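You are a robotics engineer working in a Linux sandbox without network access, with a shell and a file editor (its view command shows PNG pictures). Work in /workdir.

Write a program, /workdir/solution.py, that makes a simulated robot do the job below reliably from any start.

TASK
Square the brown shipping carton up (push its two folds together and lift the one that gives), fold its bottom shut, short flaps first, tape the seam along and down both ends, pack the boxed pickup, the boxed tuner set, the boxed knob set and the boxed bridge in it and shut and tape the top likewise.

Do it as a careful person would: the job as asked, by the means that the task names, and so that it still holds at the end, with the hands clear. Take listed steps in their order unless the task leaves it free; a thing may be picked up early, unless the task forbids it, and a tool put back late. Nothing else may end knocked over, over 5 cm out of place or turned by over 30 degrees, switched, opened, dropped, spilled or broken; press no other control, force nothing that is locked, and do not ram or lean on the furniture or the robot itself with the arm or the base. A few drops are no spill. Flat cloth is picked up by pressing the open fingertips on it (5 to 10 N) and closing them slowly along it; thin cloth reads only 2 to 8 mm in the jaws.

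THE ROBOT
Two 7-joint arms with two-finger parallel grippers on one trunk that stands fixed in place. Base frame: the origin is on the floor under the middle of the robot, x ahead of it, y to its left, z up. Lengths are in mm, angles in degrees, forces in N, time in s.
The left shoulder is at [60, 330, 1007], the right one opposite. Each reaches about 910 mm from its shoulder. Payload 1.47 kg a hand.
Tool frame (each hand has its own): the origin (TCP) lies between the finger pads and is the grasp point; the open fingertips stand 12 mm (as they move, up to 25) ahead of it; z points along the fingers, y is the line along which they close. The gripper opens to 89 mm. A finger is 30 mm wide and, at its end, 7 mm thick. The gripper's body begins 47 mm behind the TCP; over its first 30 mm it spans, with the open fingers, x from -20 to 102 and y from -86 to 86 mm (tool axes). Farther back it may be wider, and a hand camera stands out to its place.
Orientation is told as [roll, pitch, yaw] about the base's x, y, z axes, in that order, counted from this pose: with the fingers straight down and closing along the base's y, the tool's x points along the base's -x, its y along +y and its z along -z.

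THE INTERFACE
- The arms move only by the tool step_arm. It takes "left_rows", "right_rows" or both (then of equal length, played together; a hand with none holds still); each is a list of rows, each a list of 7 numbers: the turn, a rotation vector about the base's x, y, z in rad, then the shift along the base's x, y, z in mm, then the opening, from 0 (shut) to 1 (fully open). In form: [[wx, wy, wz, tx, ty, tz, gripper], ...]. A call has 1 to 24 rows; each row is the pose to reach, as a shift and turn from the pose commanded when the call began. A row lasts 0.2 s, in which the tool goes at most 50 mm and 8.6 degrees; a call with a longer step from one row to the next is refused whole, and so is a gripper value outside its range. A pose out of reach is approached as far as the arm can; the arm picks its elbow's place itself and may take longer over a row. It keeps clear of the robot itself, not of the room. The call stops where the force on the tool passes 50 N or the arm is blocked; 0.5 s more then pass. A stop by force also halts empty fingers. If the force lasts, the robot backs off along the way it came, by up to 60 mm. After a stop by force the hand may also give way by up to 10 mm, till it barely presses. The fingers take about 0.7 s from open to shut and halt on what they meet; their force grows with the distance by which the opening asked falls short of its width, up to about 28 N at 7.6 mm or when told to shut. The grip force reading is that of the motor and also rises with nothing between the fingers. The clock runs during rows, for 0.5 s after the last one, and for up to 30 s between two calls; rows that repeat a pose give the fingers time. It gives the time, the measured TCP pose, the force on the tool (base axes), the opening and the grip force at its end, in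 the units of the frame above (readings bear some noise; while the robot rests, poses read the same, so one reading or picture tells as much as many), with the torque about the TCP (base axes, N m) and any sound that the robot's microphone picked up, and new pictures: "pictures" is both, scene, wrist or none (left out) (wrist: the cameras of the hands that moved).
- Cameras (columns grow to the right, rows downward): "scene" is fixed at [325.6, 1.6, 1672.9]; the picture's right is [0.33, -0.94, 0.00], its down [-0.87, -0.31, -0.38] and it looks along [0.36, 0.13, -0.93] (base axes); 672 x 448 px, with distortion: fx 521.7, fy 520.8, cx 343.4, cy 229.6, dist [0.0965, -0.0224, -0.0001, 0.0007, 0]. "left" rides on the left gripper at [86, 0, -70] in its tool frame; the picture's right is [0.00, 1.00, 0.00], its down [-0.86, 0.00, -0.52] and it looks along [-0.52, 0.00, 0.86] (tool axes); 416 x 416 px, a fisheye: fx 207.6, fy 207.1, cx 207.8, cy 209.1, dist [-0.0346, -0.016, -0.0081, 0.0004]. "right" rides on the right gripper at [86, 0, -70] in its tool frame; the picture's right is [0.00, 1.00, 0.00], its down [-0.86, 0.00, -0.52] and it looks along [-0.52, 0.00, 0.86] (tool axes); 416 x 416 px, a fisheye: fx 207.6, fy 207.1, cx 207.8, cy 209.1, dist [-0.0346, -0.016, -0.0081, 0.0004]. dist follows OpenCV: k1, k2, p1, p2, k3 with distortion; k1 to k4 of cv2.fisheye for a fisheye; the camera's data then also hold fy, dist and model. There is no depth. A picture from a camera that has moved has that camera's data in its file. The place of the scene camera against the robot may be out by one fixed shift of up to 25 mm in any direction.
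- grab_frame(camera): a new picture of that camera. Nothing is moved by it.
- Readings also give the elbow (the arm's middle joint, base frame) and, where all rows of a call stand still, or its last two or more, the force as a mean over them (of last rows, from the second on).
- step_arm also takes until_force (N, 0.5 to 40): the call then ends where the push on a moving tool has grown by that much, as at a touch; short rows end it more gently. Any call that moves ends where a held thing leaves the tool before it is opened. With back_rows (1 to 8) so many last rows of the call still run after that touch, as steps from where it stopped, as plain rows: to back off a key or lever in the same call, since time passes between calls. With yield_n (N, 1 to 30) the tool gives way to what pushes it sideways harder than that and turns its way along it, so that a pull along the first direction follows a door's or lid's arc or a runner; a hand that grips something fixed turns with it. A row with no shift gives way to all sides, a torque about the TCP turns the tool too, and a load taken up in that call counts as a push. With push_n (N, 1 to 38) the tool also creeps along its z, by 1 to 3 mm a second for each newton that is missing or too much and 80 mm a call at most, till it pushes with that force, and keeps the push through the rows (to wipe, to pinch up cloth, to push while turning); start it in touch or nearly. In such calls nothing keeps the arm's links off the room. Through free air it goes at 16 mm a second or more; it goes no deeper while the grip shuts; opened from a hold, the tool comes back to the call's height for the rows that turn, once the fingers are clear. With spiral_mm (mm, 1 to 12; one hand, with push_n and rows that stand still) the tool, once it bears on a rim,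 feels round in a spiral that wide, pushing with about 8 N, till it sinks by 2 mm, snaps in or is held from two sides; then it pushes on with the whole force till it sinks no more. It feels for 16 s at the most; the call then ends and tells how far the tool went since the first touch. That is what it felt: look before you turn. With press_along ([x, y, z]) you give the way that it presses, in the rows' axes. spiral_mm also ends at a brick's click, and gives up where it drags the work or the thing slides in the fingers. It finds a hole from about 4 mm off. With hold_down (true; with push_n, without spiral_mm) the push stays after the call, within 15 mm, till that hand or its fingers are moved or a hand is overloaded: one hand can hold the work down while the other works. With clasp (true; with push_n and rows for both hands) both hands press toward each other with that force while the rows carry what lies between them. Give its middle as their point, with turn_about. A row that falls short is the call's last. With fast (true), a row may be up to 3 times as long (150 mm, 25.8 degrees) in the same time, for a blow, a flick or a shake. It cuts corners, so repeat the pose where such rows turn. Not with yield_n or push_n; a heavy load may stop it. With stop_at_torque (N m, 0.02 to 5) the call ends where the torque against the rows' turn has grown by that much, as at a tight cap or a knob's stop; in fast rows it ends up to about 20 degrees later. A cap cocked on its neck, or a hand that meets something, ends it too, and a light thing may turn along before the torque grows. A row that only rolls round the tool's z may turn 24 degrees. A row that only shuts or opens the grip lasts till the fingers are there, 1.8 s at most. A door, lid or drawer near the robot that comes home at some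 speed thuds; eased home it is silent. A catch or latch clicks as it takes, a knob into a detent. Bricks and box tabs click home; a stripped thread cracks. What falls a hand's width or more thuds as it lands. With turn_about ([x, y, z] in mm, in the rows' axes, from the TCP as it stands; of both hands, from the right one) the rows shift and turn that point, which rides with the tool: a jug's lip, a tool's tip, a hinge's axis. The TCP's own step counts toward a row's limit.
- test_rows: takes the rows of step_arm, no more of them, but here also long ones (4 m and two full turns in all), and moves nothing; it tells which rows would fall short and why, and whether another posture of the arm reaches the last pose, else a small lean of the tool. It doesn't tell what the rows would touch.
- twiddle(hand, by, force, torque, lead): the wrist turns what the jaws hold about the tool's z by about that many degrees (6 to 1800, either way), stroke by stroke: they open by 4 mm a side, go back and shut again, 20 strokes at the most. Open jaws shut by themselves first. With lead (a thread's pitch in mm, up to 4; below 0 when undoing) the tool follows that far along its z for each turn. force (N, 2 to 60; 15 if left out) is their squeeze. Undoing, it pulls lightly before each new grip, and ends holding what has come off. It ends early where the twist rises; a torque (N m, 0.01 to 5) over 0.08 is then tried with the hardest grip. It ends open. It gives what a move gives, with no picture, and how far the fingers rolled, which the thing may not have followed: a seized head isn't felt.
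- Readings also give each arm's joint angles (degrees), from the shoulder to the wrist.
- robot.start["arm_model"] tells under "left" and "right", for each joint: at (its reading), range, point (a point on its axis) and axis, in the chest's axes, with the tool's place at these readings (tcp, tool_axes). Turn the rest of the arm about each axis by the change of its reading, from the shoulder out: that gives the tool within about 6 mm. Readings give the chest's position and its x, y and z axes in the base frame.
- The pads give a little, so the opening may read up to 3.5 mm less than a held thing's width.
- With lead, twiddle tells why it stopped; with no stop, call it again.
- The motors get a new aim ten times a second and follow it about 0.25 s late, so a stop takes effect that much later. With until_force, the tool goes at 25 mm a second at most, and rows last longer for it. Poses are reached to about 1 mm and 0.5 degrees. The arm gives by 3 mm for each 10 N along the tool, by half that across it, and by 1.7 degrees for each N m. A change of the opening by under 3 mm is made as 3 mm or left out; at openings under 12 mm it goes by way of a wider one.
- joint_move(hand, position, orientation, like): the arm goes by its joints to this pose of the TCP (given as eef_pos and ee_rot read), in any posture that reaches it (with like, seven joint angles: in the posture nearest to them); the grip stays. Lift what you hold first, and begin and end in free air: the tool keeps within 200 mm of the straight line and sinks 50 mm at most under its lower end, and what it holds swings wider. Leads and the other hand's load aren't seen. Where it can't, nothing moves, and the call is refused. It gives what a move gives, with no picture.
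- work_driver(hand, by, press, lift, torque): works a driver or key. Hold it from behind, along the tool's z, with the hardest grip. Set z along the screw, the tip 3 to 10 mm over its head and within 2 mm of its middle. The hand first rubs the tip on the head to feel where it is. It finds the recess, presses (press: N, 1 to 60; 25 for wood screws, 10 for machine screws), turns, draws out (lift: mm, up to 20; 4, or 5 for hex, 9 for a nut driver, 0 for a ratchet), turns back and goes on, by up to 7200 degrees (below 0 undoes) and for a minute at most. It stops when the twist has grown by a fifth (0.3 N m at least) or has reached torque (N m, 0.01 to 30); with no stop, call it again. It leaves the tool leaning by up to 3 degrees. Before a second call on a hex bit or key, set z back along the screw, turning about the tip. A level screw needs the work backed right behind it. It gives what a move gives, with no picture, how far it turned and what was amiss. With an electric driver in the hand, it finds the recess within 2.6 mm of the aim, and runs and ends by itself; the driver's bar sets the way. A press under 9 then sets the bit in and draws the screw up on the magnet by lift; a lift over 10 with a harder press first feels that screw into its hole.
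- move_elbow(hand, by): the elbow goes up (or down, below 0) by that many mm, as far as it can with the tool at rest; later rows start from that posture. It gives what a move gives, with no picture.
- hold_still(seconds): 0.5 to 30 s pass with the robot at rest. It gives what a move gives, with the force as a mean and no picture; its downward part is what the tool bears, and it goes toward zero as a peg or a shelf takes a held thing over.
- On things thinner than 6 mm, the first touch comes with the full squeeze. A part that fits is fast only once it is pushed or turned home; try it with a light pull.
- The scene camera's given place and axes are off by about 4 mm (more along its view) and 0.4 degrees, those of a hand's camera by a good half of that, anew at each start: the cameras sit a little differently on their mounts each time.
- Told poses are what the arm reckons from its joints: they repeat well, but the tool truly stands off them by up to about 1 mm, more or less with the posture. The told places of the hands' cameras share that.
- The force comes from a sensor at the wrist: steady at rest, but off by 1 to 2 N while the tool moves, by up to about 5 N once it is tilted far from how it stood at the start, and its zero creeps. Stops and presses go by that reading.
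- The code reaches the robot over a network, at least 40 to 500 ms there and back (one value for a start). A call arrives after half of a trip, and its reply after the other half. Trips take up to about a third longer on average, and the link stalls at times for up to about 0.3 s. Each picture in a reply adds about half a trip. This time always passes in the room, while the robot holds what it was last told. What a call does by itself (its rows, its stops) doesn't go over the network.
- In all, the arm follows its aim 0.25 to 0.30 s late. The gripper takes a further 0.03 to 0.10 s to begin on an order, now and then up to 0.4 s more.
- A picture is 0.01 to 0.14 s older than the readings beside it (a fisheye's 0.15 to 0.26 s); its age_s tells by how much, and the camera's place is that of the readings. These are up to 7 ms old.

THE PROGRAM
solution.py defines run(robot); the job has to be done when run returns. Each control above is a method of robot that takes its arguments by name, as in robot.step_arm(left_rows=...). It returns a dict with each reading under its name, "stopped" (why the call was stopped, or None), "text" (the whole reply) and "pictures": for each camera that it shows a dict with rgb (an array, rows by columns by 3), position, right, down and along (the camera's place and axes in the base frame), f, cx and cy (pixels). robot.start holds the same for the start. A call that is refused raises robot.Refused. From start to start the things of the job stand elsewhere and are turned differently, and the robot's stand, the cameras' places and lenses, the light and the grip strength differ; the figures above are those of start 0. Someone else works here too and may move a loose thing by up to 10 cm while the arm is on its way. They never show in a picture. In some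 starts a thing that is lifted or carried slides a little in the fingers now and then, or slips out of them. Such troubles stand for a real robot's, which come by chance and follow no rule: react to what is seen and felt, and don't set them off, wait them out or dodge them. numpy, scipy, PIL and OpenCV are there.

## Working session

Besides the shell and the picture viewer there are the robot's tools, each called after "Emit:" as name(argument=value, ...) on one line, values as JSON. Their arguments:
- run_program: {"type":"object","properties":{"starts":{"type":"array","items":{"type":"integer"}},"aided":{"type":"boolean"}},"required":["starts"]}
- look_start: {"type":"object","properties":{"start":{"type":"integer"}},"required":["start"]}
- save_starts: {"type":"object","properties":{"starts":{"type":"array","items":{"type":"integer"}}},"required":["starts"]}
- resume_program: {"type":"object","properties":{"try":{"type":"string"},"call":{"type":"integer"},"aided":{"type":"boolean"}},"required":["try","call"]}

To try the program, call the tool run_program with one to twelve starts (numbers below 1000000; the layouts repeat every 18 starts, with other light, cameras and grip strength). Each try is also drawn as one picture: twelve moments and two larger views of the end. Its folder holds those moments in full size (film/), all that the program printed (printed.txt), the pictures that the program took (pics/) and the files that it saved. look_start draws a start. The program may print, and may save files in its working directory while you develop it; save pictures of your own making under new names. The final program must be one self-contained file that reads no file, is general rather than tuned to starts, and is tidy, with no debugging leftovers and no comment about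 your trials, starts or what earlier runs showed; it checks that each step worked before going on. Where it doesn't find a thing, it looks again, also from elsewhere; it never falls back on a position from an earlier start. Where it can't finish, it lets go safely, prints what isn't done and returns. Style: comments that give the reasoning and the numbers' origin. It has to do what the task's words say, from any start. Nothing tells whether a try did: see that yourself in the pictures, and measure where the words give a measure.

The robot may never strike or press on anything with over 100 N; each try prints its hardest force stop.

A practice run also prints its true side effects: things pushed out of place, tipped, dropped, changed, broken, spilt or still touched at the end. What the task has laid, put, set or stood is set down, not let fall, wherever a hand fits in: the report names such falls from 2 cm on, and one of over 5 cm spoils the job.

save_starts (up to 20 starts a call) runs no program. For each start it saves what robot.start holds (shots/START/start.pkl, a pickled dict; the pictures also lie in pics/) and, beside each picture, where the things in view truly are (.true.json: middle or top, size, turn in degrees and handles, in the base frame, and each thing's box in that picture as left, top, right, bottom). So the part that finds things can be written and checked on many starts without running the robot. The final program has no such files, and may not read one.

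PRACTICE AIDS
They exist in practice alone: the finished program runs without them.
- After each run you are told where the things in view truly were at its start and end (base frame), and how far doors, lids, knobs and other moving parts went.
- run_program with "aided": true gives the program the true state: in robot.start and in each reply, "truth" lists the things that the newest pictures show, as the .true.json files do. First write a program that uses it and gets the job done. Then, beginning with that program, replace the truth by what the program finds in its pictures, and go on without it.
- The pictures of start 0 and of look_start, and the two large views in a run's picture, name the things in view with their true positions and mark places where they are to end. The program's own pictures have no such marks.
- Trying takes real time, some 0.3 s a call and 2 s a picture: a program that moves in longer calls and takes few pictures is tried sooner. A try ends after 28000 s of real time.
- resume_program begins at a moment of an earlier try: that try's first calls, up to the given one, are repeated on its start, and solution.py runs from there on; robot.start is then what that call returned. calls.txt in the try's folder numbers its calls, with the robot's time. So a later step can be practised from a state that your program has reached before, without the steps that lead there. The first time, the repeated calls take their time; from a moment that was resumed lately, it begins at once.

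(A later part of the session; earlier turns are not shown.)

Emit:
resume_program(try="061_start335", call=355, aided=true)

```text
start 335: the program ran to its end; ended at 660 s after 3 calls; force stops 0; side effects: order front top is still touched; order gun is still touched; picture: runs/064_start335/film.png
truly, at the start (base frame, mm): boxed pickup middle [640.0, 157.0, 758.0], turned 39.0 degrees; brown shipping carton inside top [508.0, -37.0, 818.0], turned -83.0 degrees; boxed tuner set middle [772.0, 50.0, 757.0], turned 0.0 degrees; boxed knob set middle [758.0, -42.0, 755.0], turned 152.0 degrees; boxed bridge middle [770.0, -293.0, 754.0], turned 107.0 degrees; brown shipping carton back bottom flap middle [484.0, -191.0, 751.0], turned to 0.0 degrees (shut 90.0, open 0.0); brown shipping carton back wall middle [572.0, -180.0, 751.0], turned to 178.0 degrees (shut 90.0, open 0.0); brown shipping carton front bottom flap middle [464.0, -43.0, 742.0], turned to 0.0 degrees (shut 90.0, open 0.0); brown shipping carton left bottom flap middle [464.0, -12.0, 748.0], turned to 0.0 degrees (shut 90.0, open 0.0); brown shipping carton left wall middle [548.0, -1.0, 748.0], turned to 2.0 degrees (shut 90.0, open 0.0); red tape gun middle [556.0, -345.0, 769.0], turned -8.0 degrees; brown shipping carton back top flap middle [660.0, -168.0, 751.0], turned to 0.0 degrees (shut 90.0, open 0.0); brown shipping carton left top flap middle [632.0, 10.0, 748.0], turned to 0.0 degrees (shut 90.0, open 0.0); brown shipping carton front top flap middle [640.0, -20.0, 742.0], turned to 0.0 degrees (shut 90.0, open 0.0); wound copper coil middle [655.0, 350.0, 746.0], turned -90.0 degrees; flat ceramic magnet middle [705.0, 350.0, 743.0], turned -90.0 degrees
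truly, at the end (base frame, mm): brown shipping carton middle [523.0, 52.0, 792.0], turned -14.0 degrees; brown shipping carton right top flap middle [572.0, -40.0, 839.0], turned to 89.7 degrees (shut 90.0, open 0.0); brown shipping carton front top flap middle [514.0, 15.0, 843.0], turned to 90.1 degrees (shut 90.0, open 0.0); red tape gun middle [444.0, -168.0, 934.0], turned -15.0 degrees; brown shipping carton back top flap middle [498.0, -61.0, 843.0], turned to 89.9 degrees (shut 90.0, open 0.0); brown shipping carton right wall middle [609.0, -49.0, 792.0], turned to 88.8 degrees (shut 90.0, open 0.0); brown shipping carton left top flap middle [439.0, -6.0, 839.0], turned to 89.7 degrees (shut 90.0, open 0.0); brown shipping carton back wall middle [489.0, -98.0, 792.0], turned to 91.2 degrees (shut 90.0, open 0.0); brown shipping carton back bottom flap middle [498.0, -61.0, 742.0], turned to 90.0 degrees (shut 90.0, open 0.0); brown shipping carton left wall middle [402.0, 3.0, 792.0], turned to 88.8 degrees (shut 90.0, open 0.0); wound copper coil middle [655.0, 350.0, 746.0], turned -90.0 degrees; carton leaflet middle [967.0, -101.0, 873.0], turned -82.0 degrees; flat ceramic magnet middle [705.0, 350.0, 743.0], turned -90.0 degrees
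truly, parts that move: brown shipping carton back bottom flap turns from 90 (shut) to 0 (open) degrees: 0 at the start, -1.2 to 90 on the way, 90 at the end; brown shipping carton back wall turns from 90 (shut) to 0 (open) degrees: 178 at the start, 45 to 178 on the way, 91.2 at the end; brown shipping carton front bottom flap turns from 90 (shut) to 0 (open) degrees: 0 at the start, -1.8 to 90 on the way, 90 at the end; brown shipping carton left bottom flap turns from 90 (shut) to 0 (open) degrees: 0 at the start, 0 to 123.6 on the way, 89.7 at the end; brown shipping carton left wall turns from 90 (shut) to 0 (open) degrees: 2 at the start, 2 to 135 on the way, 88.8 at the end; brown shipping carton back top flap turns from 90 (shut) to 0 (open) degrees: 0 at the start, -1.5 to 89.9 on the way, 89.9 at the end; brown shipping carton left top flap turns from 90 (shut) to 0 (open) degrees: 0 at the start, 0 to 110.5 on the way, 89.7 at the end; brown shipping carton front top flap turns from 90 (shut) to 0 (open) degrees: 0 at the start, -1.3 to 90.1 on the way, 90.1 at the end
time 658.7
left_eef_pos [559.0, -17.1, 870.7]
left_ft_force [-2.4, 2.1, 10.9]
left_grip_width 53.8
right_eef_pos [399.8, -162.8, 954.2]
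right_ee_rot [-89.4, -45.3, 165.3]
right_ft_force [-0.2, 0.6, -4.6]
right_ft_torque [0.12, 0.23, -0.06]
right_joint angles [-3.5, -2.4, -10.8, 157.2, 89.6, 89.2, -19.6]
stopped None
time: 658.7
left_eef_pos: [559.0, -17.1, 870.7]
left_ee_rot: [0.5, -30.1, -103.8]
left_ft_force: [-2.4, 2.1, 10.9]
left_ft_torque: [-0.1, 0.17, 0.06]
left_grip_width: 53.8
left_grip_force: 2.5
left_joint angles: [20.1, 28.4, 7.3, 100.0, 34.6, 49.9, 80.4]
left_elbow: [231.0, 260.0, 1240.1]
right_eef_
```

Emit:
resume_program(try="060_start306", call=317, aided=true)

```text
start 306: the program ran to its end; ended at 559 s after 3 calls; force stops 0; side effects: order back top is still touched; order front top is still touched; order gun is still touched; picture: runs/065_start306/film.png
truly, at the start (base frame, mm): boxed pickup middle [758.0, 323.0, 758.0], turned 79.0 degrees; brown shipping carton inside top [570.0, 120.0, 818.0], turned -90.0 degrees; boxed tuner set middle [822.0, 186.0, 757.0], turned -99.0 degrees; boxed knob set middle [638.0, 279.0, 755.0], turned 81.0 degrees; boxed bridge middle [824.0, -74.0, 754.0], turned 12.0 degrees; brown shipping carton back bottom flap middle [526.0, -30.0, 751.0], turned to 0.0 degrees (shut 90.0, open 0.0); brown shipping carton back wall middle [615.0, -30.0, 751.0], turned to 178.0 degrees (shut 90.0, open 0.0); red tape gun middle [614.0, -232.0, 769.0], turned 0.0 degrees; brown shipping carton left bottom flap middle [530.0, 150.0, 748.0], turned to 0.0 degrees (shut 90.0, open 0.0); brown shipping carton front bottom flap middle [526.0, 120.0, 742.0], turned to 0.0 degrees (shut 90.0, open 0.0); brown shipping carton back top flap middle [704.0, -30.0, 751.0], turned to 0.0 degrees (shut 90.0, open 0.0); brown shipping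 carton left wall middle [615.0, 150.0, 748.0], turned to 2.0 degrees (shut 90.0, open 0.0)
truly, at the end (base frame, mm): brown shipping carton middle [563.0, 134.0, 792.0], turned -8.0 degrees; brown shipping carton left top flap middle [487.0, 68.0, 839.0], turned to 89.6 degrees (shut 90.0, open 0.0); red tape gun middle [745.0, 31.0, 971.0], turned 168.0 degrees; brown shipping carton back top flap middle [552.0, 19.0, 844.0], turned to 88.0 degrees (shut 90.0, open 0.0); brown shipping carton front top flap middle [558.0, 96.0, 844.0], turned to 88.1 degrees (shut 90.0, open 0.0); brown shipping carton left wall middle [449.0, 72.0, 792.0], turned to 88.2 degrees (shut 90.0, open 0.0); brown shipping carton back wall middle [547.0, -19.0, 792.0], turned to 91.8 degrees (shut 90.0, open 0.0); brown shipping carton right top flap middle [623.0, 47.0, 839.0], turned to 89.6 degrees (shut 90.0, open 0.0); brown shipping carton front bottom flap middle [558.0, 96.0, 742.0], turned to 90.0 degrees (shut 90.0, open 0.0); brown shipping carton right bottom flap middle [623.0, 47.0, 745.0], turned to 89.7 degrees (shut 90.0, open 0.0); brown shipping carton right wall middle [661.0, 43.0, 792.0], turned to 88.2 degrees (shut 90.0, open 0.0); carton leaflet middle [1004.0, 30.0, 873.0], turned -90.0 degrees
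truly, parts that move: brown shipping carton back bottom flap turns from 90 (shut) to 0 (open) degrees: 0 at the start, -0.3 to 90.1 on the way, 90 at the end; brown shipping carton back wall turns from 90 (shut) to 0 (open) degrees: 178 at the start, 45 to 178 on the way, 91.8 at the end; brown shipping carton left bottom flap turns from 90 (shut) to 0 (open) degrees: 0 at the start, 0 to 123 on the way, 89.7 at the end; brown shipping carton front bottom flap turns from 90 (shut) to 0 (open) degrees: 0 at the start, 0 to 90.1 on the way, 90 at the end; brown shipping carton back top flap turns from 90 (shut) to 0 (open) degrees: 0 at the start, -0.8 to 89.8 on the way, 88 at the end; brown shipping carton left wall turns from 90 (shut) to 0 (open) degrees: 2 at the start, 2 to 135 on the way, 88.2 at the end; brown shipping carton left top flap turns from 90 (shut) to 0 (open) degrees: 0 at the start, 0 to 110 on the way, 89.6 at the end; brown shipping carton front top flap turns from 90 (shut) to 0 (open) degrees: 0 at the start, 0 to 89.5 on the way, 88.1 at the end
time 558.6
left_eef_pos [499.7, 60.8, 864.7]
left_ft_force [0.1, -0.8, 8.1]
left_grip_width 89.5
right_eef_pos [734.0, 30.4, 1015.7]
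right_ee_rot [96.7, -81.2, -14.9]
right_ft_force [2.5, -0.3, -3.7]
right_ft_torque [-0.1, -0.47, -0.03]
right_joint angles [-2.6, 51.2, 25.2, 72.0, 86.1, 61.8, 65.3]
stopped None
time: 558.6
left_eef_pos: [499.7, 60.8, 864.7]
left_ee_rot: [0.2, -45.3, -58.7]
left_ft_force: [0.1, -0.8, 8.1]
left_ft_torque: [0.03, 0.03, -0.08]
left_grip_width: 89.5
left_grip_force: 1.6
left_joint angles: [-3.8, 8.1, 34.8, 135.5, 100.3, 16.1, 55.6]
left_elbow: [146.0, 306.0, 1291.0]
right_eef_p
```

```bash
cd /workdir && ls && cat mka.sh && wc -l src/*.py && cat solution.py | head -20
```

```text
__pycache__
arms_gap.py
cam.py
dry.py
dry2.sh
ev.py
ik.py
kin.py
last.sh
lay.py
mk.sh
mka.sh
montage.py
mv.sh
pics
plan.py
py
reach.py
runs
shots
solution.py
src
src_old
start0
sub.py
tab.py
tmp
views.py
#!/bin/bash
cd /workdir; ./mk.sh src/p0_head.py src/p1a_fit.py src/p1b_find.py src/p2_plan.py src/p3_steps.py src/p4_run.py "$@"
    17 src/e1.py
    18 src/e2.py
    15 src/e3.py
    20 src/e4.py
    24 src/e5.py
    15 src/e6.py
    10 src/e7.py
    19 src/e8.py
    29 src/f1.py
    26 src/f2.py
    21 src/f3.py
    39 src/f4.py
    39 src/f5.py
    20 src/f6.py
    14 src/f7.py
    16 src/g1.py
    21 src/g2.py
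    21 src/g3.py
    10 src/g4.py
    22 src/g5.py
    17 src/g6.py
    15 src/g7.py
    34 src/g8.py
    20 src/h1.py
    31 src/i1.py
    19 src/i2.py
   406 src/p0_head.py
    99 src/p1_truth.py
   194 src/p1a_fit.py
   285 src/p1b_find.py
   226 src/p2_plan.py
   574 src/p3_steps.py
   412 src/p4_run.py
    89 src/p9_dev.py
    19 src/x1.py
     6 src/x2.py
    44 src/x3.py
    13 src/x4.py
    29 src/x5.py
   136 src/xlib.py
  3084 total
def run(robot):
    s = robot.start
    for k in ('time','left_eef_pos','left_ft_force','left_grip_width','right_eef_pos','right_ee_rot','right_ft_force','right_ft_torque','right_joint angles','stopped'): print(k, s.get(k))
    print(s['text'][:300])
    o = robot.grab_frame(camera='scene'); robot.grab_frame(camera='right'); robot.grab_frame(camera='left')
```

```bash
cd /workdir && cat src/p0_head.py
```

```text
"""Set up a shipping carton, tape its bottom, pack four boxes and tape its top.

Lengths are in mm, angles in degrees and forces in N, all in the base frame.
A carton's own axes are e (along the seam, away from the robot) and u (across
it, to the left). Sizes of the carton, the gun, the boxes and the hand were
measured on the things themselves; where they stand is always taken from
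pictures.
"""
import itertools
import math
import re
from collections import namedtuple
from functools import partial

import cv2
import numpy as np
from scipy import ndimage
from scipy.spatial.transform import Rotation

X, Y, Z = np.eye(3)
HANDS = {'left': 1, 'right': -1}        # the side of the robot that each is on
OTHER = {'left': 'right', 'right': 'left'}
TABLE = 740.0

# The carton. Flaps hinge on the middle of the 3.5 mm board.
BOARD = 3.5
HALF_LONG, HALF_WIDE, HALF_HIGH = 108.75, 78.25, 50.5   # outside of the walls
LONG_HINGE, LONG_RISE, LONG_FLAP = 76.5, 51.0, 75.0
SHORT_HINGE, SHORT_RISE, SHORT_FLAP = 107.0, 47.0, 77.0
LID = LONG_RISE + BOARD / 2             # middle of the walls to a shut end
ON_FLAPS = TABLE + LONG_RISE + LONG_FLAP    # height of that middle, bottom up
UPRIGHT = TABLE + LID                       # and standing on the taped bottom
FLOOR = TABLE + 7.5                         # two layers of flaps
FLAT_DEEP, FLAT_WIDE = 126.0, 180.0         # half sizes when it lies flat

# The boxes in the order of packing: size, and the end of the carton they go to.
# Two stacks of equal height (64 mm) leave the most room under the short flaps.
BOXES = {'pickup': ((90, 52, 36), -1), 'tuner set': ((100, 50, 34), 1),
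         'knob set': ((75, 45, 30), 1), 'bridge': ((88, 48, 28), -1)}

# The gun, in the axes of the hand that holds it (x to its tip, y to the
# roller's side, z across it), from the grip just behind the roll.
GUN_HALF = 29.0
ROLLER, ROLLER_RADIUS = np.array([183.5, 33.5, 0.0]), 12.0
ROLL, ROLL_RADIUS = np.array([79.5, -26.5, 0.0]), 55.0
HUB = ROLL - 25.5 * Z                   # the middle of the roll's face that the camera sees
HANDLE_END, HANDLE_HALF = -112.0, 12.0


class Trouble(Exception):
    """A step didn't work; the message says what was seen or felt."""


class FellShort(Trouble):
    """An arm didn't reach its pose, though nothing was in its way."""


class Dropped(Trouble):
    """A held thing left the fingers."""

    def __init__(self, message, where):
        super().__init__(message)
        self.where = where


# ------------------------------------------------------------------ geometry

def sin(degrees):
    return math.sin(math.radians(degrees))


def cos(degrees):
    return math.cos(math.radians(degrees))


def wrap(degrees, period=360):
    return (degrees + period / 2) % period - period / 2


def bearing(v):
    return math.degrees(math.atan2(v[1], v[0]))


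def norm(v):
    return float(np.linalg.norm(v))


def unit(v):
    return np.asarray(v, float) / norm(v)


def turn(axis, degrees):
    return Rotation.from_rotvec(unit(axis) * math.radians(degrees)).as_matrix()


def rotation_vector(R):
    return Rotation.from_matrix(R).as_rotvec()


def axes(z, x):
    """The orientation with this z axis and its x as near to `x` as can be."""
    z = unit(z)
    x = unit(x - z * (x @ z))
    return np.column_stack([x, np.cross(z, x), z])


class Place:
    """Where a thing stands on the table: its middle and its turn about z."""

    def __init__(self, x, y, z, yaw):
        self.c, self.yaw = np.array([x, y, z], float), float(yaw)
        self.e = np.array([cos(yaw), sin(yaw), 0.0])
        self.u = np.cross(Z, self.e)
        self.R = np.column_stack([self.e, self.u, Z])

    def __repr__(self):
        return '(%.0f, %.0f) turned %.0f' % (*self.c[:2], self.yaw)

    def at(self, e=0.0, u=0.0, z=0.0):
        return self.c + self.R @ (e, u, z)

    def raised(self, z):
        return Place(*self.c[:2], z, self.yaw)

    def towards(self, other, share):
        return Place(*(self.c + share * (other.c - self.c)), self.yaw + share * (other.yaw - self.yaw))

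    def off(self, other):
        """About how far its corners lie from those at the other place."""
        return norm((self.c - other.c)[:2]) + abs(wrap(self.yaw - other.yaw, 180))

    def corners(self, *half):
        return self.c + np.array(list(itertools.product(*((-h, h) for h in half)))) @ self.R.T

    def gap(self, points, *half):
        """Least distance of the points from a block here (below 0: inside)."""
        over = np.abs((points - self.c) @ self.R)[:, :len(half)] - half
        outside = np.linalg.norm(np.maximum(over, 0), axis=1)
        return float((outside + np.minimum(over.max(axis=1), 0)).min())


class Box(Place):
    """One of the boxes as it rests: its size along e, u and z, and whether its printed top is up."""

    def __init__(self, name, size, printed, place):
        super().__init__(*place.c, place.yaw)
        self.name, self.size, self.printed = name, np.array(size, float), printed

    def at_place(self, place):
        return Box(self.name, self.size, self.printed, place)


# ------------------------------------------------------------------ the hand

Pose = namedtuple('Pose', 'p R grip', defaults=[None])     # grip None: as it is
JAWS = 89.0
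PAD = 15.0      # half the width of a finger


def tip_length(grip):
    """The fingertips swing forward as the jaws close."""
    return float(np.interp(grip, [0, 0.35, 0.7, 1], [25, 24.5, 21.5, 12]))


def leaning(camera_side, lean=0.0, up=Z):
    """Fingers against `up`, the wrist leaning over to the camera's side."""
    side = unit(camera_side)
    return axes(-cos(lean) * up - sin(lean) * side, side)


def tips(point, R, grip, edge=0.0):
    """The fingers' ends at `point`; `edge` picks a place across their width."""
    return Pose(point - R @ (edge, 0, tip_length(grip)), R, grip)


def touching(point, normal, R, grip):
    """The foremost edge of the fingers on the plane through `point`."""
    ahead = PAD * abs(normal @ R[:, 0]) + (JAWS / 2 * grip + 7) * abs(normal @ R[:, 1])
    return tips(point + ahead * normal, R, grip)


def shifted(pose, by, grip=None):
    return Pose(pose.p + by, pose.R, pose.grip if grip is None else grip)


def moved_with(pose, old, new):
    """A pose planned for a thing at `old`, for the same thing at `new`."""
    R = turn(Z, wrap(new.yaw - old.yaw, 180))
    return Pose(new.c + R @ (pose.p - old.c), R @ pose.R, pose.grip)


def hand_outline(pose):
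    """Points on the outside of the hand and the wrist."""
    w = pose.grip * JAWS
    rings = [(15, w / 2 + 7, tip_length(pose.grip)), (15, w / 2 + 13, -15), (8, 52 + 0.42 * w, -50),
             (30, 54, -50), (34, 54, -105), (37, 54, -160), (42, 42, -205), (48, 48, -250)]
    points = [(i * x, j * y, z) for x, y, z in rings for i in (-1, 0, 1) for j in (-1, 0, 1)]
    camera = itertools.product((75, 110), (-13, 13), (-63, -97))
    plug = itertools.product((-58,), (-15, 15), (-80, -118))
    return pose.p + np.array([*points, *camera, *plug]) @ pose.R.T


def from_shoulder(hand, point):
    return point - (60, 330 * HANDS[hand], 1007)


def stretch(hand, pose):
    """Distance from the shoulder to the wrist; the straight arm makes 649.

    The wrist lies 247 behind the TCP and 76 to the side, which the arm turns
    to the shoulder (both from the arm's model).
    """
    z = pose.R[:, 2]
    v = from_shoulder(hand, pose.p - 247 * z)
    return math.hypot(v @ z, norm(np.cross(v, z)) - 76)


def within_reach(hand, pose):
    """The pose, drawn towards the shoulder as far as the reach needs."""
    home = -unit(from_shoulder(hand, pose.p) * (1, 1, 0))
    while stretch(hand, pose) > 632:
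        pose = shifted(pose, 5 * home)
    return pose


def posture(hand, pose):
    """The joint angles that give a pose with the elbow straight up.

    From the arm's model: upper arm and forearm are 297.7 and 351.2 long and
    cranked by 10.2 and 12.7 degrees. The side to which the wrist's offset points
    depends on the forearm's direction, so a few rounds are needed.
    """
    side, x, z = HANDS[hand], pose.R[:, 0], pose.R[:, 2]
    flange = from_shoulder(hand, pose.p - 247 * z)
    forearm = unit(flange) - 0.7 * Z
    for _ in range(4):
        offset = unit(forearm - z * (forearm @ z))
        wrist = flange - 76 * offset
        reach, out = min(max(norm(wrist), 60), 648), unit(wrist * (1, 1, 0))
        at_shoulder, at_wrist = (math.degrees(math.acos((a * a + reach ** 2 - b * b) / (2 * a * reach)))
                                 for a, b in ((297.7, 351.2), (351.2, 297.7)))
        shoulder = bearing((wrist[2], wrist @ out)) - at_shoulder - 10.2
        elbow = at_shoulder + at_wrist + 22.9
        forearm = sin(shoulder + elbow) * out + cos(shoulder + elbow) * Z
    across = np.array([-out[1], out[0], 0])
    under = cos(shoulder + elbow) * out - sin(shoulder + elbow) * Z
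    return [-side * bearing(out), shoulder, 0, elbow, -side * bearing((z @ under, z @ across)),
            math.degrees(math.acos(np.clip(forearm @ z, -1, 1))), side * bearing((x @ offset, pose.R[:, 1] @ offset))]


def strain(hand, pose):
    """Degrees by which a pose comes near the joints' limits or the wrist's singularity."""
    _, shoulder, _, elbow, roll, bend, spin = posture(hand, pose)
    return sum(max(0, over) for over in (-50 - shoulder, elbow - 168, abs(roll) - 155, 16 - bend, abs(spin) - 160,
                                         (stretch(hand, pose) - 610) / 2))


def twist(hand, pose):
    """The camera's side seen from the shoulder: the last joint's angle (limit 175)."""
    return wrap(bearing(pose.R[:, 0]) - bearing(from_shoulder(hand, pose.p)))


class Arms:
    """Turns lists of poses into rows, and keeps track of what was commanded."""

    def __init__(self, robot):
        self.robot, self.now = robot, robot.start
        self.heard = ''
        self.holding = dict.fromkeys(HANDS)     # the name of what each hand holds,
        self.shut_to = dict.fromkeys(HANDS)     # and the width that it read
        self.clasping = False
        self.sent = {h: self.pose(h) for h in HANDS}
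        self.aim = dict(self.sent)      # differs from `sent` only after a stop

    def pose(self, hand):
        turned = Rotation.from_euler('xyz', self.now[hand + '_ee_rot'], degrees=True).as_matrix()
        return Pose(np.array(self.now[hand + '_eef_pos'], float), turned @ np.diag([-1.0, 1.0, -1.0]),
                    min(1.0, self.width(hand) / JAWS))

    def force(self, hand):
        return np.array(self.now[hand + '_ft_force'], float)

    def width(self, hand):
        return self.now[hand + '_grip_width']

    def _call(self, control, **args):
        try:
            self.now = control(**args)
        except self.robot.Refused as refusal:
            raise Trouble('refused: %s' % refusal) from refusal

    def _rows(self, ways, mm, degrees):
        """Even steps along the ways; both hands reach each of their poses together."""
        last = {h: self.sent[h] for h in ways}
        rows = []
        for i in range(max(map(len, ways.values()))):
            goal = {h: way[min(i, len(way) - 1)] for h, way in ways.items()}
            goal = {h: Pose(g.p, g.R, last[h].grip if g.grip is None else g.grip) for h, g in goal.items()}
            spin = {h: rotation_vector(goal[h].R @ last[h].R.T) for h in ways}
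            count = max(1, *(math.ceil(max(norm(goal[h].p - last[h].p) / mm,
                                           math.degrees(norm(spin[h])) / degrees)) for h in ways))
            for share in np.arange(1, count + 1) / count:
                rows.append({h: Pose(last[h].p + share * (goal[h].p - last[h].p),
                                     Rotation.from_rotvec(share * spin[h]).as_matrix() @ last[h].R,
                                     goal[h].grip) for h in ways})
            last = goal
        return rows

    def _send(self, rows, until):
        args = {h + '_rows': [[*map(float, rotation_vector(row[h].R @ self.sent[h].R.T)),
                               *map(float, row[h].p - self.sent[h].p), float(row[h].grip)]
                              for row in rows] for h in rows[0]}
        if until:
            args['until_force'] = until
        before = {h: self.pose(h) for h in HANDS}
        self._call(self.robot.step_arm, **args)
        self.heard += ' '.join(re.findall(r'heard:.*', self.now['text']))
        stopped = self.now['stopped']
        row = re.search(r'row (\d+)', stopped or '')
        done = min(int(row.group(1)), len(rows)) if row else len(rows)
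        for h, pose in rows[done - 1].items():
            self.sent[h] = self.aim[h] = pose
        if stopped:
            # A stop sets the command of both hands to where they then were.
            for h in HANDS:
                there = self.pose(h) if h in rows[0] else before[h]
                self.sent[h] = Pose(there.p, there.R, self.sent[h].grip)
                if h in rows[0]:
                    self.aim[h] = self.sent[h]
        return stopped, done

    def move(self, mm=40, degrees=8, until=None, **ways):
        """Move the named hands through their poses, `mm` and `degrees` a row.

        With `until`, a push of that many N ends the move; tells if it did.
        """
        ways = {h: [way] if isinstance(way, Pose) else way for h, way in ways.items()}
        self.heard = ''
        rows = self._rows(ways, mm, degrees) if ways else []
        while rows:
            stopped, done = self._send(rows[:24], until)
            self._check_held(stopped or '')
            if stopped:
                self._restore([h for h in HANDS if h not in ways])
                if until and 'as was asked' in stopped:
                    return True
                if 'left the tool' not in stopped:
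                    raise Trouble(stopped)
                # That stop also comes when an empty hand just ends a push.
                rows = self._rows({h: [row[h] for row in rows[done - 1:]] for h in ways}, max(mm, 10), degrees)
            else:
                self._check_reached(ways)
                rows = rows[done:]
        return False

    def _restore(self, hands):
        """Give a hand that was bearing on something its push back after a stop."""
        for h in hands:
            if norm(self.aim[h].p - self.sent[h].p) > 1.5:
                self._send(self._rows({h: [self.aim[h]]}, 10, 4), None)

    def _check_held(self, stopped):
        for h, thing in self.holding.items():
            if thing and ('left the tool' in stopped and h + ' hand' in stopped or self.width(h) < self.shut_to[h] - 2.5):
                self.holding[h] = None
                raise Dropped('the %s left the %s hand' % (thing, h), self.pose(h).p)

    def _check_reached(self, hands):
        for h in hands:
            pose = self.pose(h)
            # The arm gives by 0.6 mm for each N at the most.
            if norm(pose.p - self.sent[h].p) > 5 + 0.9 * norm(self.force(h)):
                self.sent[h] = self.aim[h] = Pose(pose.p, pose.R, self.sent[h].grip)
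                raise FellShort('the %s hand fell short of its pose' % h)

    def both(self, way, **options):
        """Move both hands alike; `way` gives the poses for side 1 (left) or -1."""
        return self.move(**{h: way(side) for h, side in HANDS.items()}, **options)

    def grip(self, hand, grip):
        self.move(**{hand: shifted(self.aim[hand], 0, grip)})
        self.shut_to[hand] = self.width(hand)

    def swing(self, hand, goal):
        """The way to `goal` within reach, turning the wrist round the side that its joint allows."""
        start, way = self.aim[hand], []
        turned = twist(hand, goal) - twist(hand, start)
        count = math.ceil(max(abs(turned) / 31, norm(goal.p - start.p) / 155))
        for share in np.arange(1, count) / max(count, 1):
            p = start.p + share * (goal.p - start.p)
            heading = twist(hand, start) + share * turned + bearing(from_shoulder(hand, p))
            z = start.R[:, 2] + share * (goal.R[:, 2] - start.R[:, 2])
            way.append(within_reach(hand, Pose(p, axes(z, turn(Z, heading) @ X), goal.grip)))
        return way + [goal]

    def elbow_up(self, hand):
        """Undo the drift of the posture, which rows alone let grow, at the pose held."""
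        pose = self.aim[hand]
        if np.abs(np.subtract(self.now[hand + '_joint angles'], posture(hand, pose))).max() > 25:
            self.joint_move(hand, pose)

    def joint_move(self, hand, pose):
        angles = Rotation.from_matrix(pose.R @ np.diag([-1.0, 1.0, -1.0])).as_euler('xyz', degrees=True)
        self._call(self.robot.joint_move, hand=hand, position=pose.p.tolist(), orientation=angles.tolist(),
                   like=[float(a) for a in posture(hand, pose)])
        self.sent[hand] = self.aim[hand] = self.pose(hand)._replace(grip=self.sent[hand].grip)
```

```bash
cd /workdir && cp tmp/final_v1.py solution.py && sed -n 1,300p src/p3_steps.py
```

```text
# ------------------------------------------------------------------ the carton

def press(arms, hand, normal, force, free, stiffness, limit=12.0):
    """Go on against a surface until it pushes back with about `force`.

    `free` is the force read in free air. Tells how far the hand had to go.
    """
    gone = 0.0
    for _ in range(6):
        missing = force - (arms.force(hand) - free) @ normal
        if abs(missing) < 0.25 * force:
            return gone
        step = float(np.clip(missing / stiffness, -4, 4))
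        gone += step
        if abs(gone) > limit:
            break
        arms.move(**{hand: shifted(arms.aim[hand], -step * normal)})
    raise Trouble('the %s hand does not feel the surface where it was seen' % hand)


def on_top(flat, side, height):
    return tips(flat.at(0, 110 * side, height), leaning(side * flat.u), 0.7)


def beside_fold(flat, side, height):
    return tips(flat.at(0, (FLAT_WIDE + 8) * side, height), leaning(side * flat.u), 0.7, -PAD)


def slide_flat(arms, flat, goal):
    """Press on the flat carton's walls and take it along: pads grip twice as well as the table."""
    # Along the line in which they close, the fingers give and creep by about 10 mm.
    goal = Place(*(goal.c + np.clip((goal.c - flat.c) @ flat.e, -10, 10) * flat.e), goal.yaw)
    free = {h: arms.force(h) for h in HANDS}
    arms.both(lambda s: on_top(flat, s, 2 * BOARD), mm=6)
    for h in HANDS:
        press(arms, h, Z, 7, free[h], 3)
    height = {side: arms.aim[h].p[2] - tip_length(0.7) - TABLE for h, side in HANDS.items()}
    arms.both(lambda s: [on_top(flat.towards(goal, k / 4), s, height[s]) for k in range(1, 5)], mm=10, degrees=2)
    arms.both(lambda s: on_top(goal, s, 60), mm=15)


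def clasp(place, pitch, half):
    """Fingertips on both long walls, `half` from the middle, the hands pitched about u."""
    def pose(side):
        # Leaning out by 35 degrees clears the flaps. Pitched back, a hand also has to lean out
        # further than its shoulder lies, or it comes in line with its forearm and the wrist locks.
        out = side * place.u
        reach = from_shoulder('left' if side > 0 else 'right', place.c)
        most = np.clip(bearing((reach @ place.e, -reach @ out)) + 2, 35, 58)
        R = leaning(out, np.interp(pitch, [-25, 0], [most, 35]), up=cos(pitch) * Z + sin(pitch) * place.e)
        return tips(place.c + half * out, R, 0.7, edge=-PAD)
    return pose


SQUEEZE = HALF_WIDE - 5     # the arms' give makes 5 mm about 10 N, ten times the carton's weight
TURN_HEIGHT = TABLE + 175   # the flaps' corners swing 165 round the middle of the walls


def pitches(back_at, ahead_at):
    """(strain, pitch back, pitch ahead) for a quarter turn between two places.

    Pitched back too far, a hand comes in line with its forearm; pitched ahead
    too far, it is out of reach.
    """
    def cost(back):
        return sum(strain(hand, clasp(place, pitch, SQUEEZE)(side)) for hand, side in HANDS.items()
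                   for place, pitch in ((back_at, back), (ahead_at, back + 90))) + 0.01 * abs(back + 25)
    return min((cost(back), back, back + 90) for back in range(-50, -4, 5))


def lying_place(flat, mirror):
    """Where squaring up leaves the carton, on a short wall."""
    return Place(*flat.at(0, 25 * mirror, HALF_LONG), flat.yaw)


def quarter_turn(arms, start, goal, first, last):
    """Clasp the carton at `start`, lift it, pitch it and set it down at `goal`."""
    def through(steps, **speed):
        arms.both(lambda s: [clasp(*step)(s) for step in steps], **speed)

    through([(start, first, SQUEEZE)], mm=4)
    arms.clasping = True
    carried = [(start.towards(goal, k / 15).raised(TURN_HEIGHT + 30 * sin(12 * k)), first + (last - first) * k / 15,
                SQUEEZE) for k in range(16)]
    through(carried + [(goal.raised(goal.c[2] + 12), last, SQUEEZE)], mm=20)
    down = goal.raised(goal.c[2] - 3)
    through([(down, last, SQUEEZE)], mm=4)
    arms.clasping = False
    through([(down, last, HALF_WIDE + 6), (down, last, HALF_WIDE + 25)], mm=7)


def square_up(arms, flat, mirror, goal):
    """Open the flat carton to a tube and stand it at `goal`, bottom up.

    `mirror` is 1 where the short panel on top lies to the left, else -1.
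    The carton is a four-bar linkage. Pushed together, both folds rise round the
    crease beneath. Its creases keep only about 0.6 of a bend, so they are bent
    on to 135 degrees before the tube is rolled on to a short wall.
    """
    u = mirror * flat.u

    def folds(opened, tilt, squeeze, sink, long_lean, short_lean, shift):
        crease = flat.c + (shift - 30) * u + 3 * Z
        give = 3 * min(1, opened / 60) - squeeze
        long = crease + 210 * (cos(tilt) * u + sin(tilt) * Z) + give * u
        short = crease + 150 * (sin(opened - tilt) * Z - cos(opened - tilt) * u) - give * u
        long[2] = max(long[2] - sink / 3, TABLE + 2)
        short[2] = max(short[2] - sink, TABLE + 2 + 2 * PAD * sin(short_lean))
        return {mirror: tips(long, leaning(u, long_lean), 0.7, -PAD),
                -mirror: tips(short, leaning(-u, short_lean), 0.7, -PAD)}

    def through(stages, **speed):
        arms.both(lambda s: [folds(*stage)[s] for stage in stages], **speed)

    def span():
        return norm(arms.pose('left').p - arms.pose('right').p)

    def push():
        return (arms.force('left') - arms.force('right')) @ flat.u / 2

    if arms.both(lambda s: beside_fold(flat, s, 2), mm=5, until=6):
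        raise Trouble('a finger came down on something beside the folds')
    # Lying flat, the linkage is near its dead point. It starts to give, slowly, at about 30 N
    # once the folds are free to rise. If it only comes up as a plank, it is laid down and
    # taken afresh: pushed harder in the air, it would snap open and hit the table.
    arms.clasping = True
    for force in (35, 39, 41):
        squeeze = 17
        for _ in range(5):
            through([(0, 0, squeeze, 0, 0, 0, 0)], mm=5)
            if push() > force - 1.5:
                break
            squeeze += min(4, (force + 1 - push()) / 2)     # a millimetre a side adds about 2 N
        flat_span = span()
        through([(opened, opened * 5 / 12, squeeze, 0, 0, 0, 0) for opened in (3, 6, 6, 6, 6, 6, 8, 10, 12, 12, 12, 15, 18)])
        if span() < flat_span - 2.2:        # half of what 18 degrees make
            break
        through([(0, 0, give, 0, 0, 0, 0) for give in (10, -6)], mm=6)
    else:
        raise Trouble('the folds did not give')
    through([(24, 10, squeeze - 4, 0, 0, 0, 0)] * 4)
    through([(30, 12.5, 10, 3, 0, 0, 0), (36, 15, 5, 6, 0, 0, 0),
             (42, 18, 3, 7, 0, 0, 0), (60, 26, 2, 8, 4, 4, 15), (75, 33, 2, 9, 8, 8, 30), (90, 41, 2, 10, 12, 12, 50),
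             (105, 50, 2, 10, 12, 12, 70), (120, 59, 2, 10, 12, 12, 90), (135, 68, 2, 10, 12, 12, 110),
             (137, 69, 2, 10, 12, 12, 110)], mm=20, degrees=4)
    through([(135, 76, 2, 10, 12, 22, 120), (126, 82, 2, 10, 12, 28, 125), (116, 87, 2, 10, 12, 32, 130)],
            mm=20, degrees=4)
    through([(108, 89, 2, 10, 12, 32, 130), (100, 90, 2, 10, 12, 32, 130), (95, 90, 2, 10, 12, 32, 130)],
            mm=20, degrees=4)
    # The upper fingers rest in the groove of their corner. Leaning by more than
    # their angle of friction (under 45 degrees), they slide out of it and down the wall.
    through([(95, 90, 2, 10, lean, 32, 130) for lean in (28, 44, 60)], degrees=6)
    through([(95, 90, 2, 55, 60, 32, 130)], mm=4)
    # It would sag the way it came, so the hand on that side stays while the other moves up.
    free = 'right' if mirror == 1 else 'left'
    arms.move(mm=4, **{free: shifted(arms.aim[free], 15 * Z - 25 * u)})
    lying = lying_place(flat, mirror)
    first, last = pitches(*(lying, goal)[::mirror])[1:][::mirror]
    steps = [(60, 0.2, 82, 100), (40, 0.45, 81, 100), (20, 0.7, 80, 95), (0, 1, 80, 90)]
    arms.both(lambda s: [clasp(lying.raised(lying.c[2] + up), share * first, guard if s == mirror else other)(s)
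                         for up, share, guard, other in steps], mm=20, degrees=5)
    quarter_turn(arms, lying, goal, first, last)


def turn_over(arms, carton, goal):
    """Two quarter turns, holding the walls 20 mm from their middle towards the open top.

    That keeps the hands above the gun and the boxes when the carton stands low.
    """
    _, last, first = pitches(goal, carton)
    lying = Place(*goal.at(-30)[:2], TABLE + HALF_LONG, goal.yaw)
    for start, end in ((carton.raised(ON_FLAPS - 20), lying), (lying, goal.raised(UPRIGHT + 20))):
        arms.both(lambda s: [clasp(start.raised(start.c[2] + 70), 20, HALF_WIDE + 40)(s),
                             clasp(start, first, HALF_WIDE + 12)(s)], mm=25)
        quarter_turn(arms, start, end, first, last)


def slide_carton(arms, carton, goal):
    """Clasp the upright carton and slide it over the table."""
    start, end = carton.raised(UPRIGHT + 20), goal.raised(UPRIGHT + 20)
    arms.both(lambda s: [clasp(start.raised(UPRIGHT + 170), 0, HALF_WIDE + 40)(s),
                         clasp(start, 0, HALF_WIDE + 12)(s)], mm=25)
    arms.both(clasp(start, 0, SQUEEZE), mm=4)
    arms.both(lambda s: [clasp(start.towards(end, k / 3), 0, SQUEEZE)(s) for k in (1, 2, 3)], mm=12, degrees=3)
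    arms.both(lambda s: [clasp(end, 0, HALF_WIDE + off)(s) for off in (6, 25)], mm=7)


def on_flap(carton, out, hinge, rise_, angle, along):
    """A point on the outside of a flap bent in by `angle`, and the normal there."""
    normal = cos(angle) * out + sin(angle) * Z
    point = carton.c + hinge * out + rise_ * Z + along * (cos(angle) * Z - sin(angle) * out)
    return point + BOARD / 2 * normal, normal


def end_hands(carton):
    """The hand for each end of the carton: the far one goes to the nearer arm."""
    return {1: 'left', -1: 'right'} if carton.c[1] > 0 else {1: 'right', -1: 'left'}


def fold_short_flaps(arms, carton, deepest):
    """Bend in one short flap and then the other, the free hand backing the light carton.

    They keep about half of a bend, so they go well past flat. The fingers sweep the
    whole arc from upright, which meets a flap from outside however far it is bent.
    """
    hands = end_hands(carton)
    # Both lean back, for reach and to miss each other; the near one as far as its flap lets it.
    backing = {1: leaning(carton.e, -8), -1: leaning(carton.e, -45)}

    def flap(end, angle, along, off=0):
        point, normal = on_flap(carton, end * carton.e, SHORT_HINGE, SHORT_RISE, angle, along)
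        R = leaning(carton.e, -15)
        if end < 0:     # 7 degrees towards its own arm is all that the long flaps leave room for
            R = turn(carton.e, -7 * HANDS[hands[end]]) @ leaning(carton.e, np.interp(angle, [80, 125], [-48, -25]))
        return touching(point + off * normal, normal, R, 0.0)

    def wall(end, off, up=0):
        return touching(carton.at(end * (HALF_LONG + off), 0, 30 + up), end * carton.e, backing[end], 0.0)

    def aside(end, pose):
        return shifted(pose, 110 * HANDS[hands[end]] * carton.u)

    def fold(end):
        arms.move(mm=12, **{hands[end]: [flap(end, a, 62) for a in np.linspace(0, 60, 8)]})
        # From here on the push is mostly downward. The way back follows the same arc,
        # because going straight up would drag the carton along.
        way = [flap(end, a, 62 - (a - 60) / 10) for a in np.linspace(60, deepest[end], 8)]
        arms.move(mm=12, **{hands[end]: way + way[-1:] * 3, hands[-end]: wall(-end, 30)})
        arms.move(mm=20, **{hands[end]: way[::-2] + [flap(end, 40, 62), flap(end, 10, 80, 10)]})

    first = flap(1, 0, 62, 18)
    arms.move(**{hands[1]: [aside(1, flap(1, 0, 115, 20)), shifted(first, 25 * Z), first],
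                 hands[-1]: [aside(-1, wall(-1, 50, 130)), wall(-1, 30, 30), wall(-1, 12)]})
    arms.move(mm=6, **{hands[-1]: wall(-1, 1)})
    fold(1)
    arms.move(mm=25, **{hands[1]: [wall(1, 18, 50), wall(1, 12)],
                        hands[-1]: [flap(-1, 0, 40, 35), flap(-1, 0, 62, 15)]})
    arms.move(mm=6, **{hands[1]: wall(1, 2)})
    fold(-1)
    arms.move(**{hands[end]: aside(end, flap(end, 0, 115, 20)) for end in (1, -1)})


def fold_long_flaps(arms, carton, starts):
    """Crease the long flaps one after the other while the short ones are held down."""
    def edge(side, angle, up):
        point, _ = on_flap(carton, side * carton.u, LONG_HINGE, LONG_RISE, angle, LONG_FLAP)
        return tips(point + up * Z, leaning(side * carton.u, 15 + max(0, angle) * 2 / 3), 0.7, edge=-4)

    def face(side, angle, along, off=0):
        point, normal = on_flap(carton, side * carton.u, LONG_HINGE, LONG_RISE, angle, along)
        return touching(point + off * normal, normal, leaning(side * carton.u, 45), 0.7)

    def crease(hand, start):
        # Pushed on its face, the flap would shove the light carton away. Pressed
        # on its top edge, it folds with little push to the side.
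        side = HANDS[hand]
        angles = np.linspace(start, max(45, start), 12)
        arms.move(mm=12, **{hand: [edge(side, start, 6)] + [edge(side, angle, -3.5) for angle in angles]})
        arms.move(mm=12, **{hand: [face(side, *step) for step in ((55, 66), (65, 60), (75, 56), (85, 54), (95, 54))]})

    def over_short_flaps(height):
        return tips(carton.at(0, 32, SHORT_RISE + height), leaning(carton.u), 1.0)

    arms.move(left=[over_short_flaps(130), over_short_flaps(60)],
              right=[edge(-1, starts[1], 60), edge(-1, starts[1], 20)])
    arms.move(mm=10, left=over_short_flaps(2))
    crease('right', starts[1])
    # The right flap now holds the short ones, and the right hand the carton.
    arms.move(left=[over_short_flaps(115), edge(1, starts[0], 40), edge(1, starts[0], 20)])
    crease('left', starts[0])
    arms.both(lambda s: [face(s, angle, 54) for angle in (75, 60, 45, 30)] + [face(s, 20, 90, 50)], mm=20)


def holding_pose(carton, height):
    """A finger over each long flap at the near end, 30 mm from the seam.

    The hand leans away to the near left, which leaves the far half to the gun.
    """
    return tips(carton.at(-57, 0, LID + height), leaning(turn(Z, 129) @ carton.e, 45), 1.0, edge=PAD)


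def hold_shut(arms, carton):
    """The left hand holds both long flaps down."""
    above = holding_pose(carton, 70)
    # Leaning sideways first keeps the hand out of line with its forearm, where the wrist is singular.
    arms.move(left=[Pose(above.p + 40 * Z, leaning(carton.u, 45)), above])
    free = arms.force('left')
    arms.move(mm=10, left=holding_pose(carton, -4))
    press(arms, 'left', Z, 11, free, 2)


# ------------------------------------------------------------------ the gun

# The gun's pitch: the angle from the seam ahead of it (towards the robot) up to
# its handle. The blade meets the surface under the roller from 47 degrees on
# where the roller runs down a wall, so it passes the near wall at less.
FAR_PITCH, NEAR_PITCH = 102, 35
# The gun is heavy, rolls when it falls and lives by the table's edge, so
```

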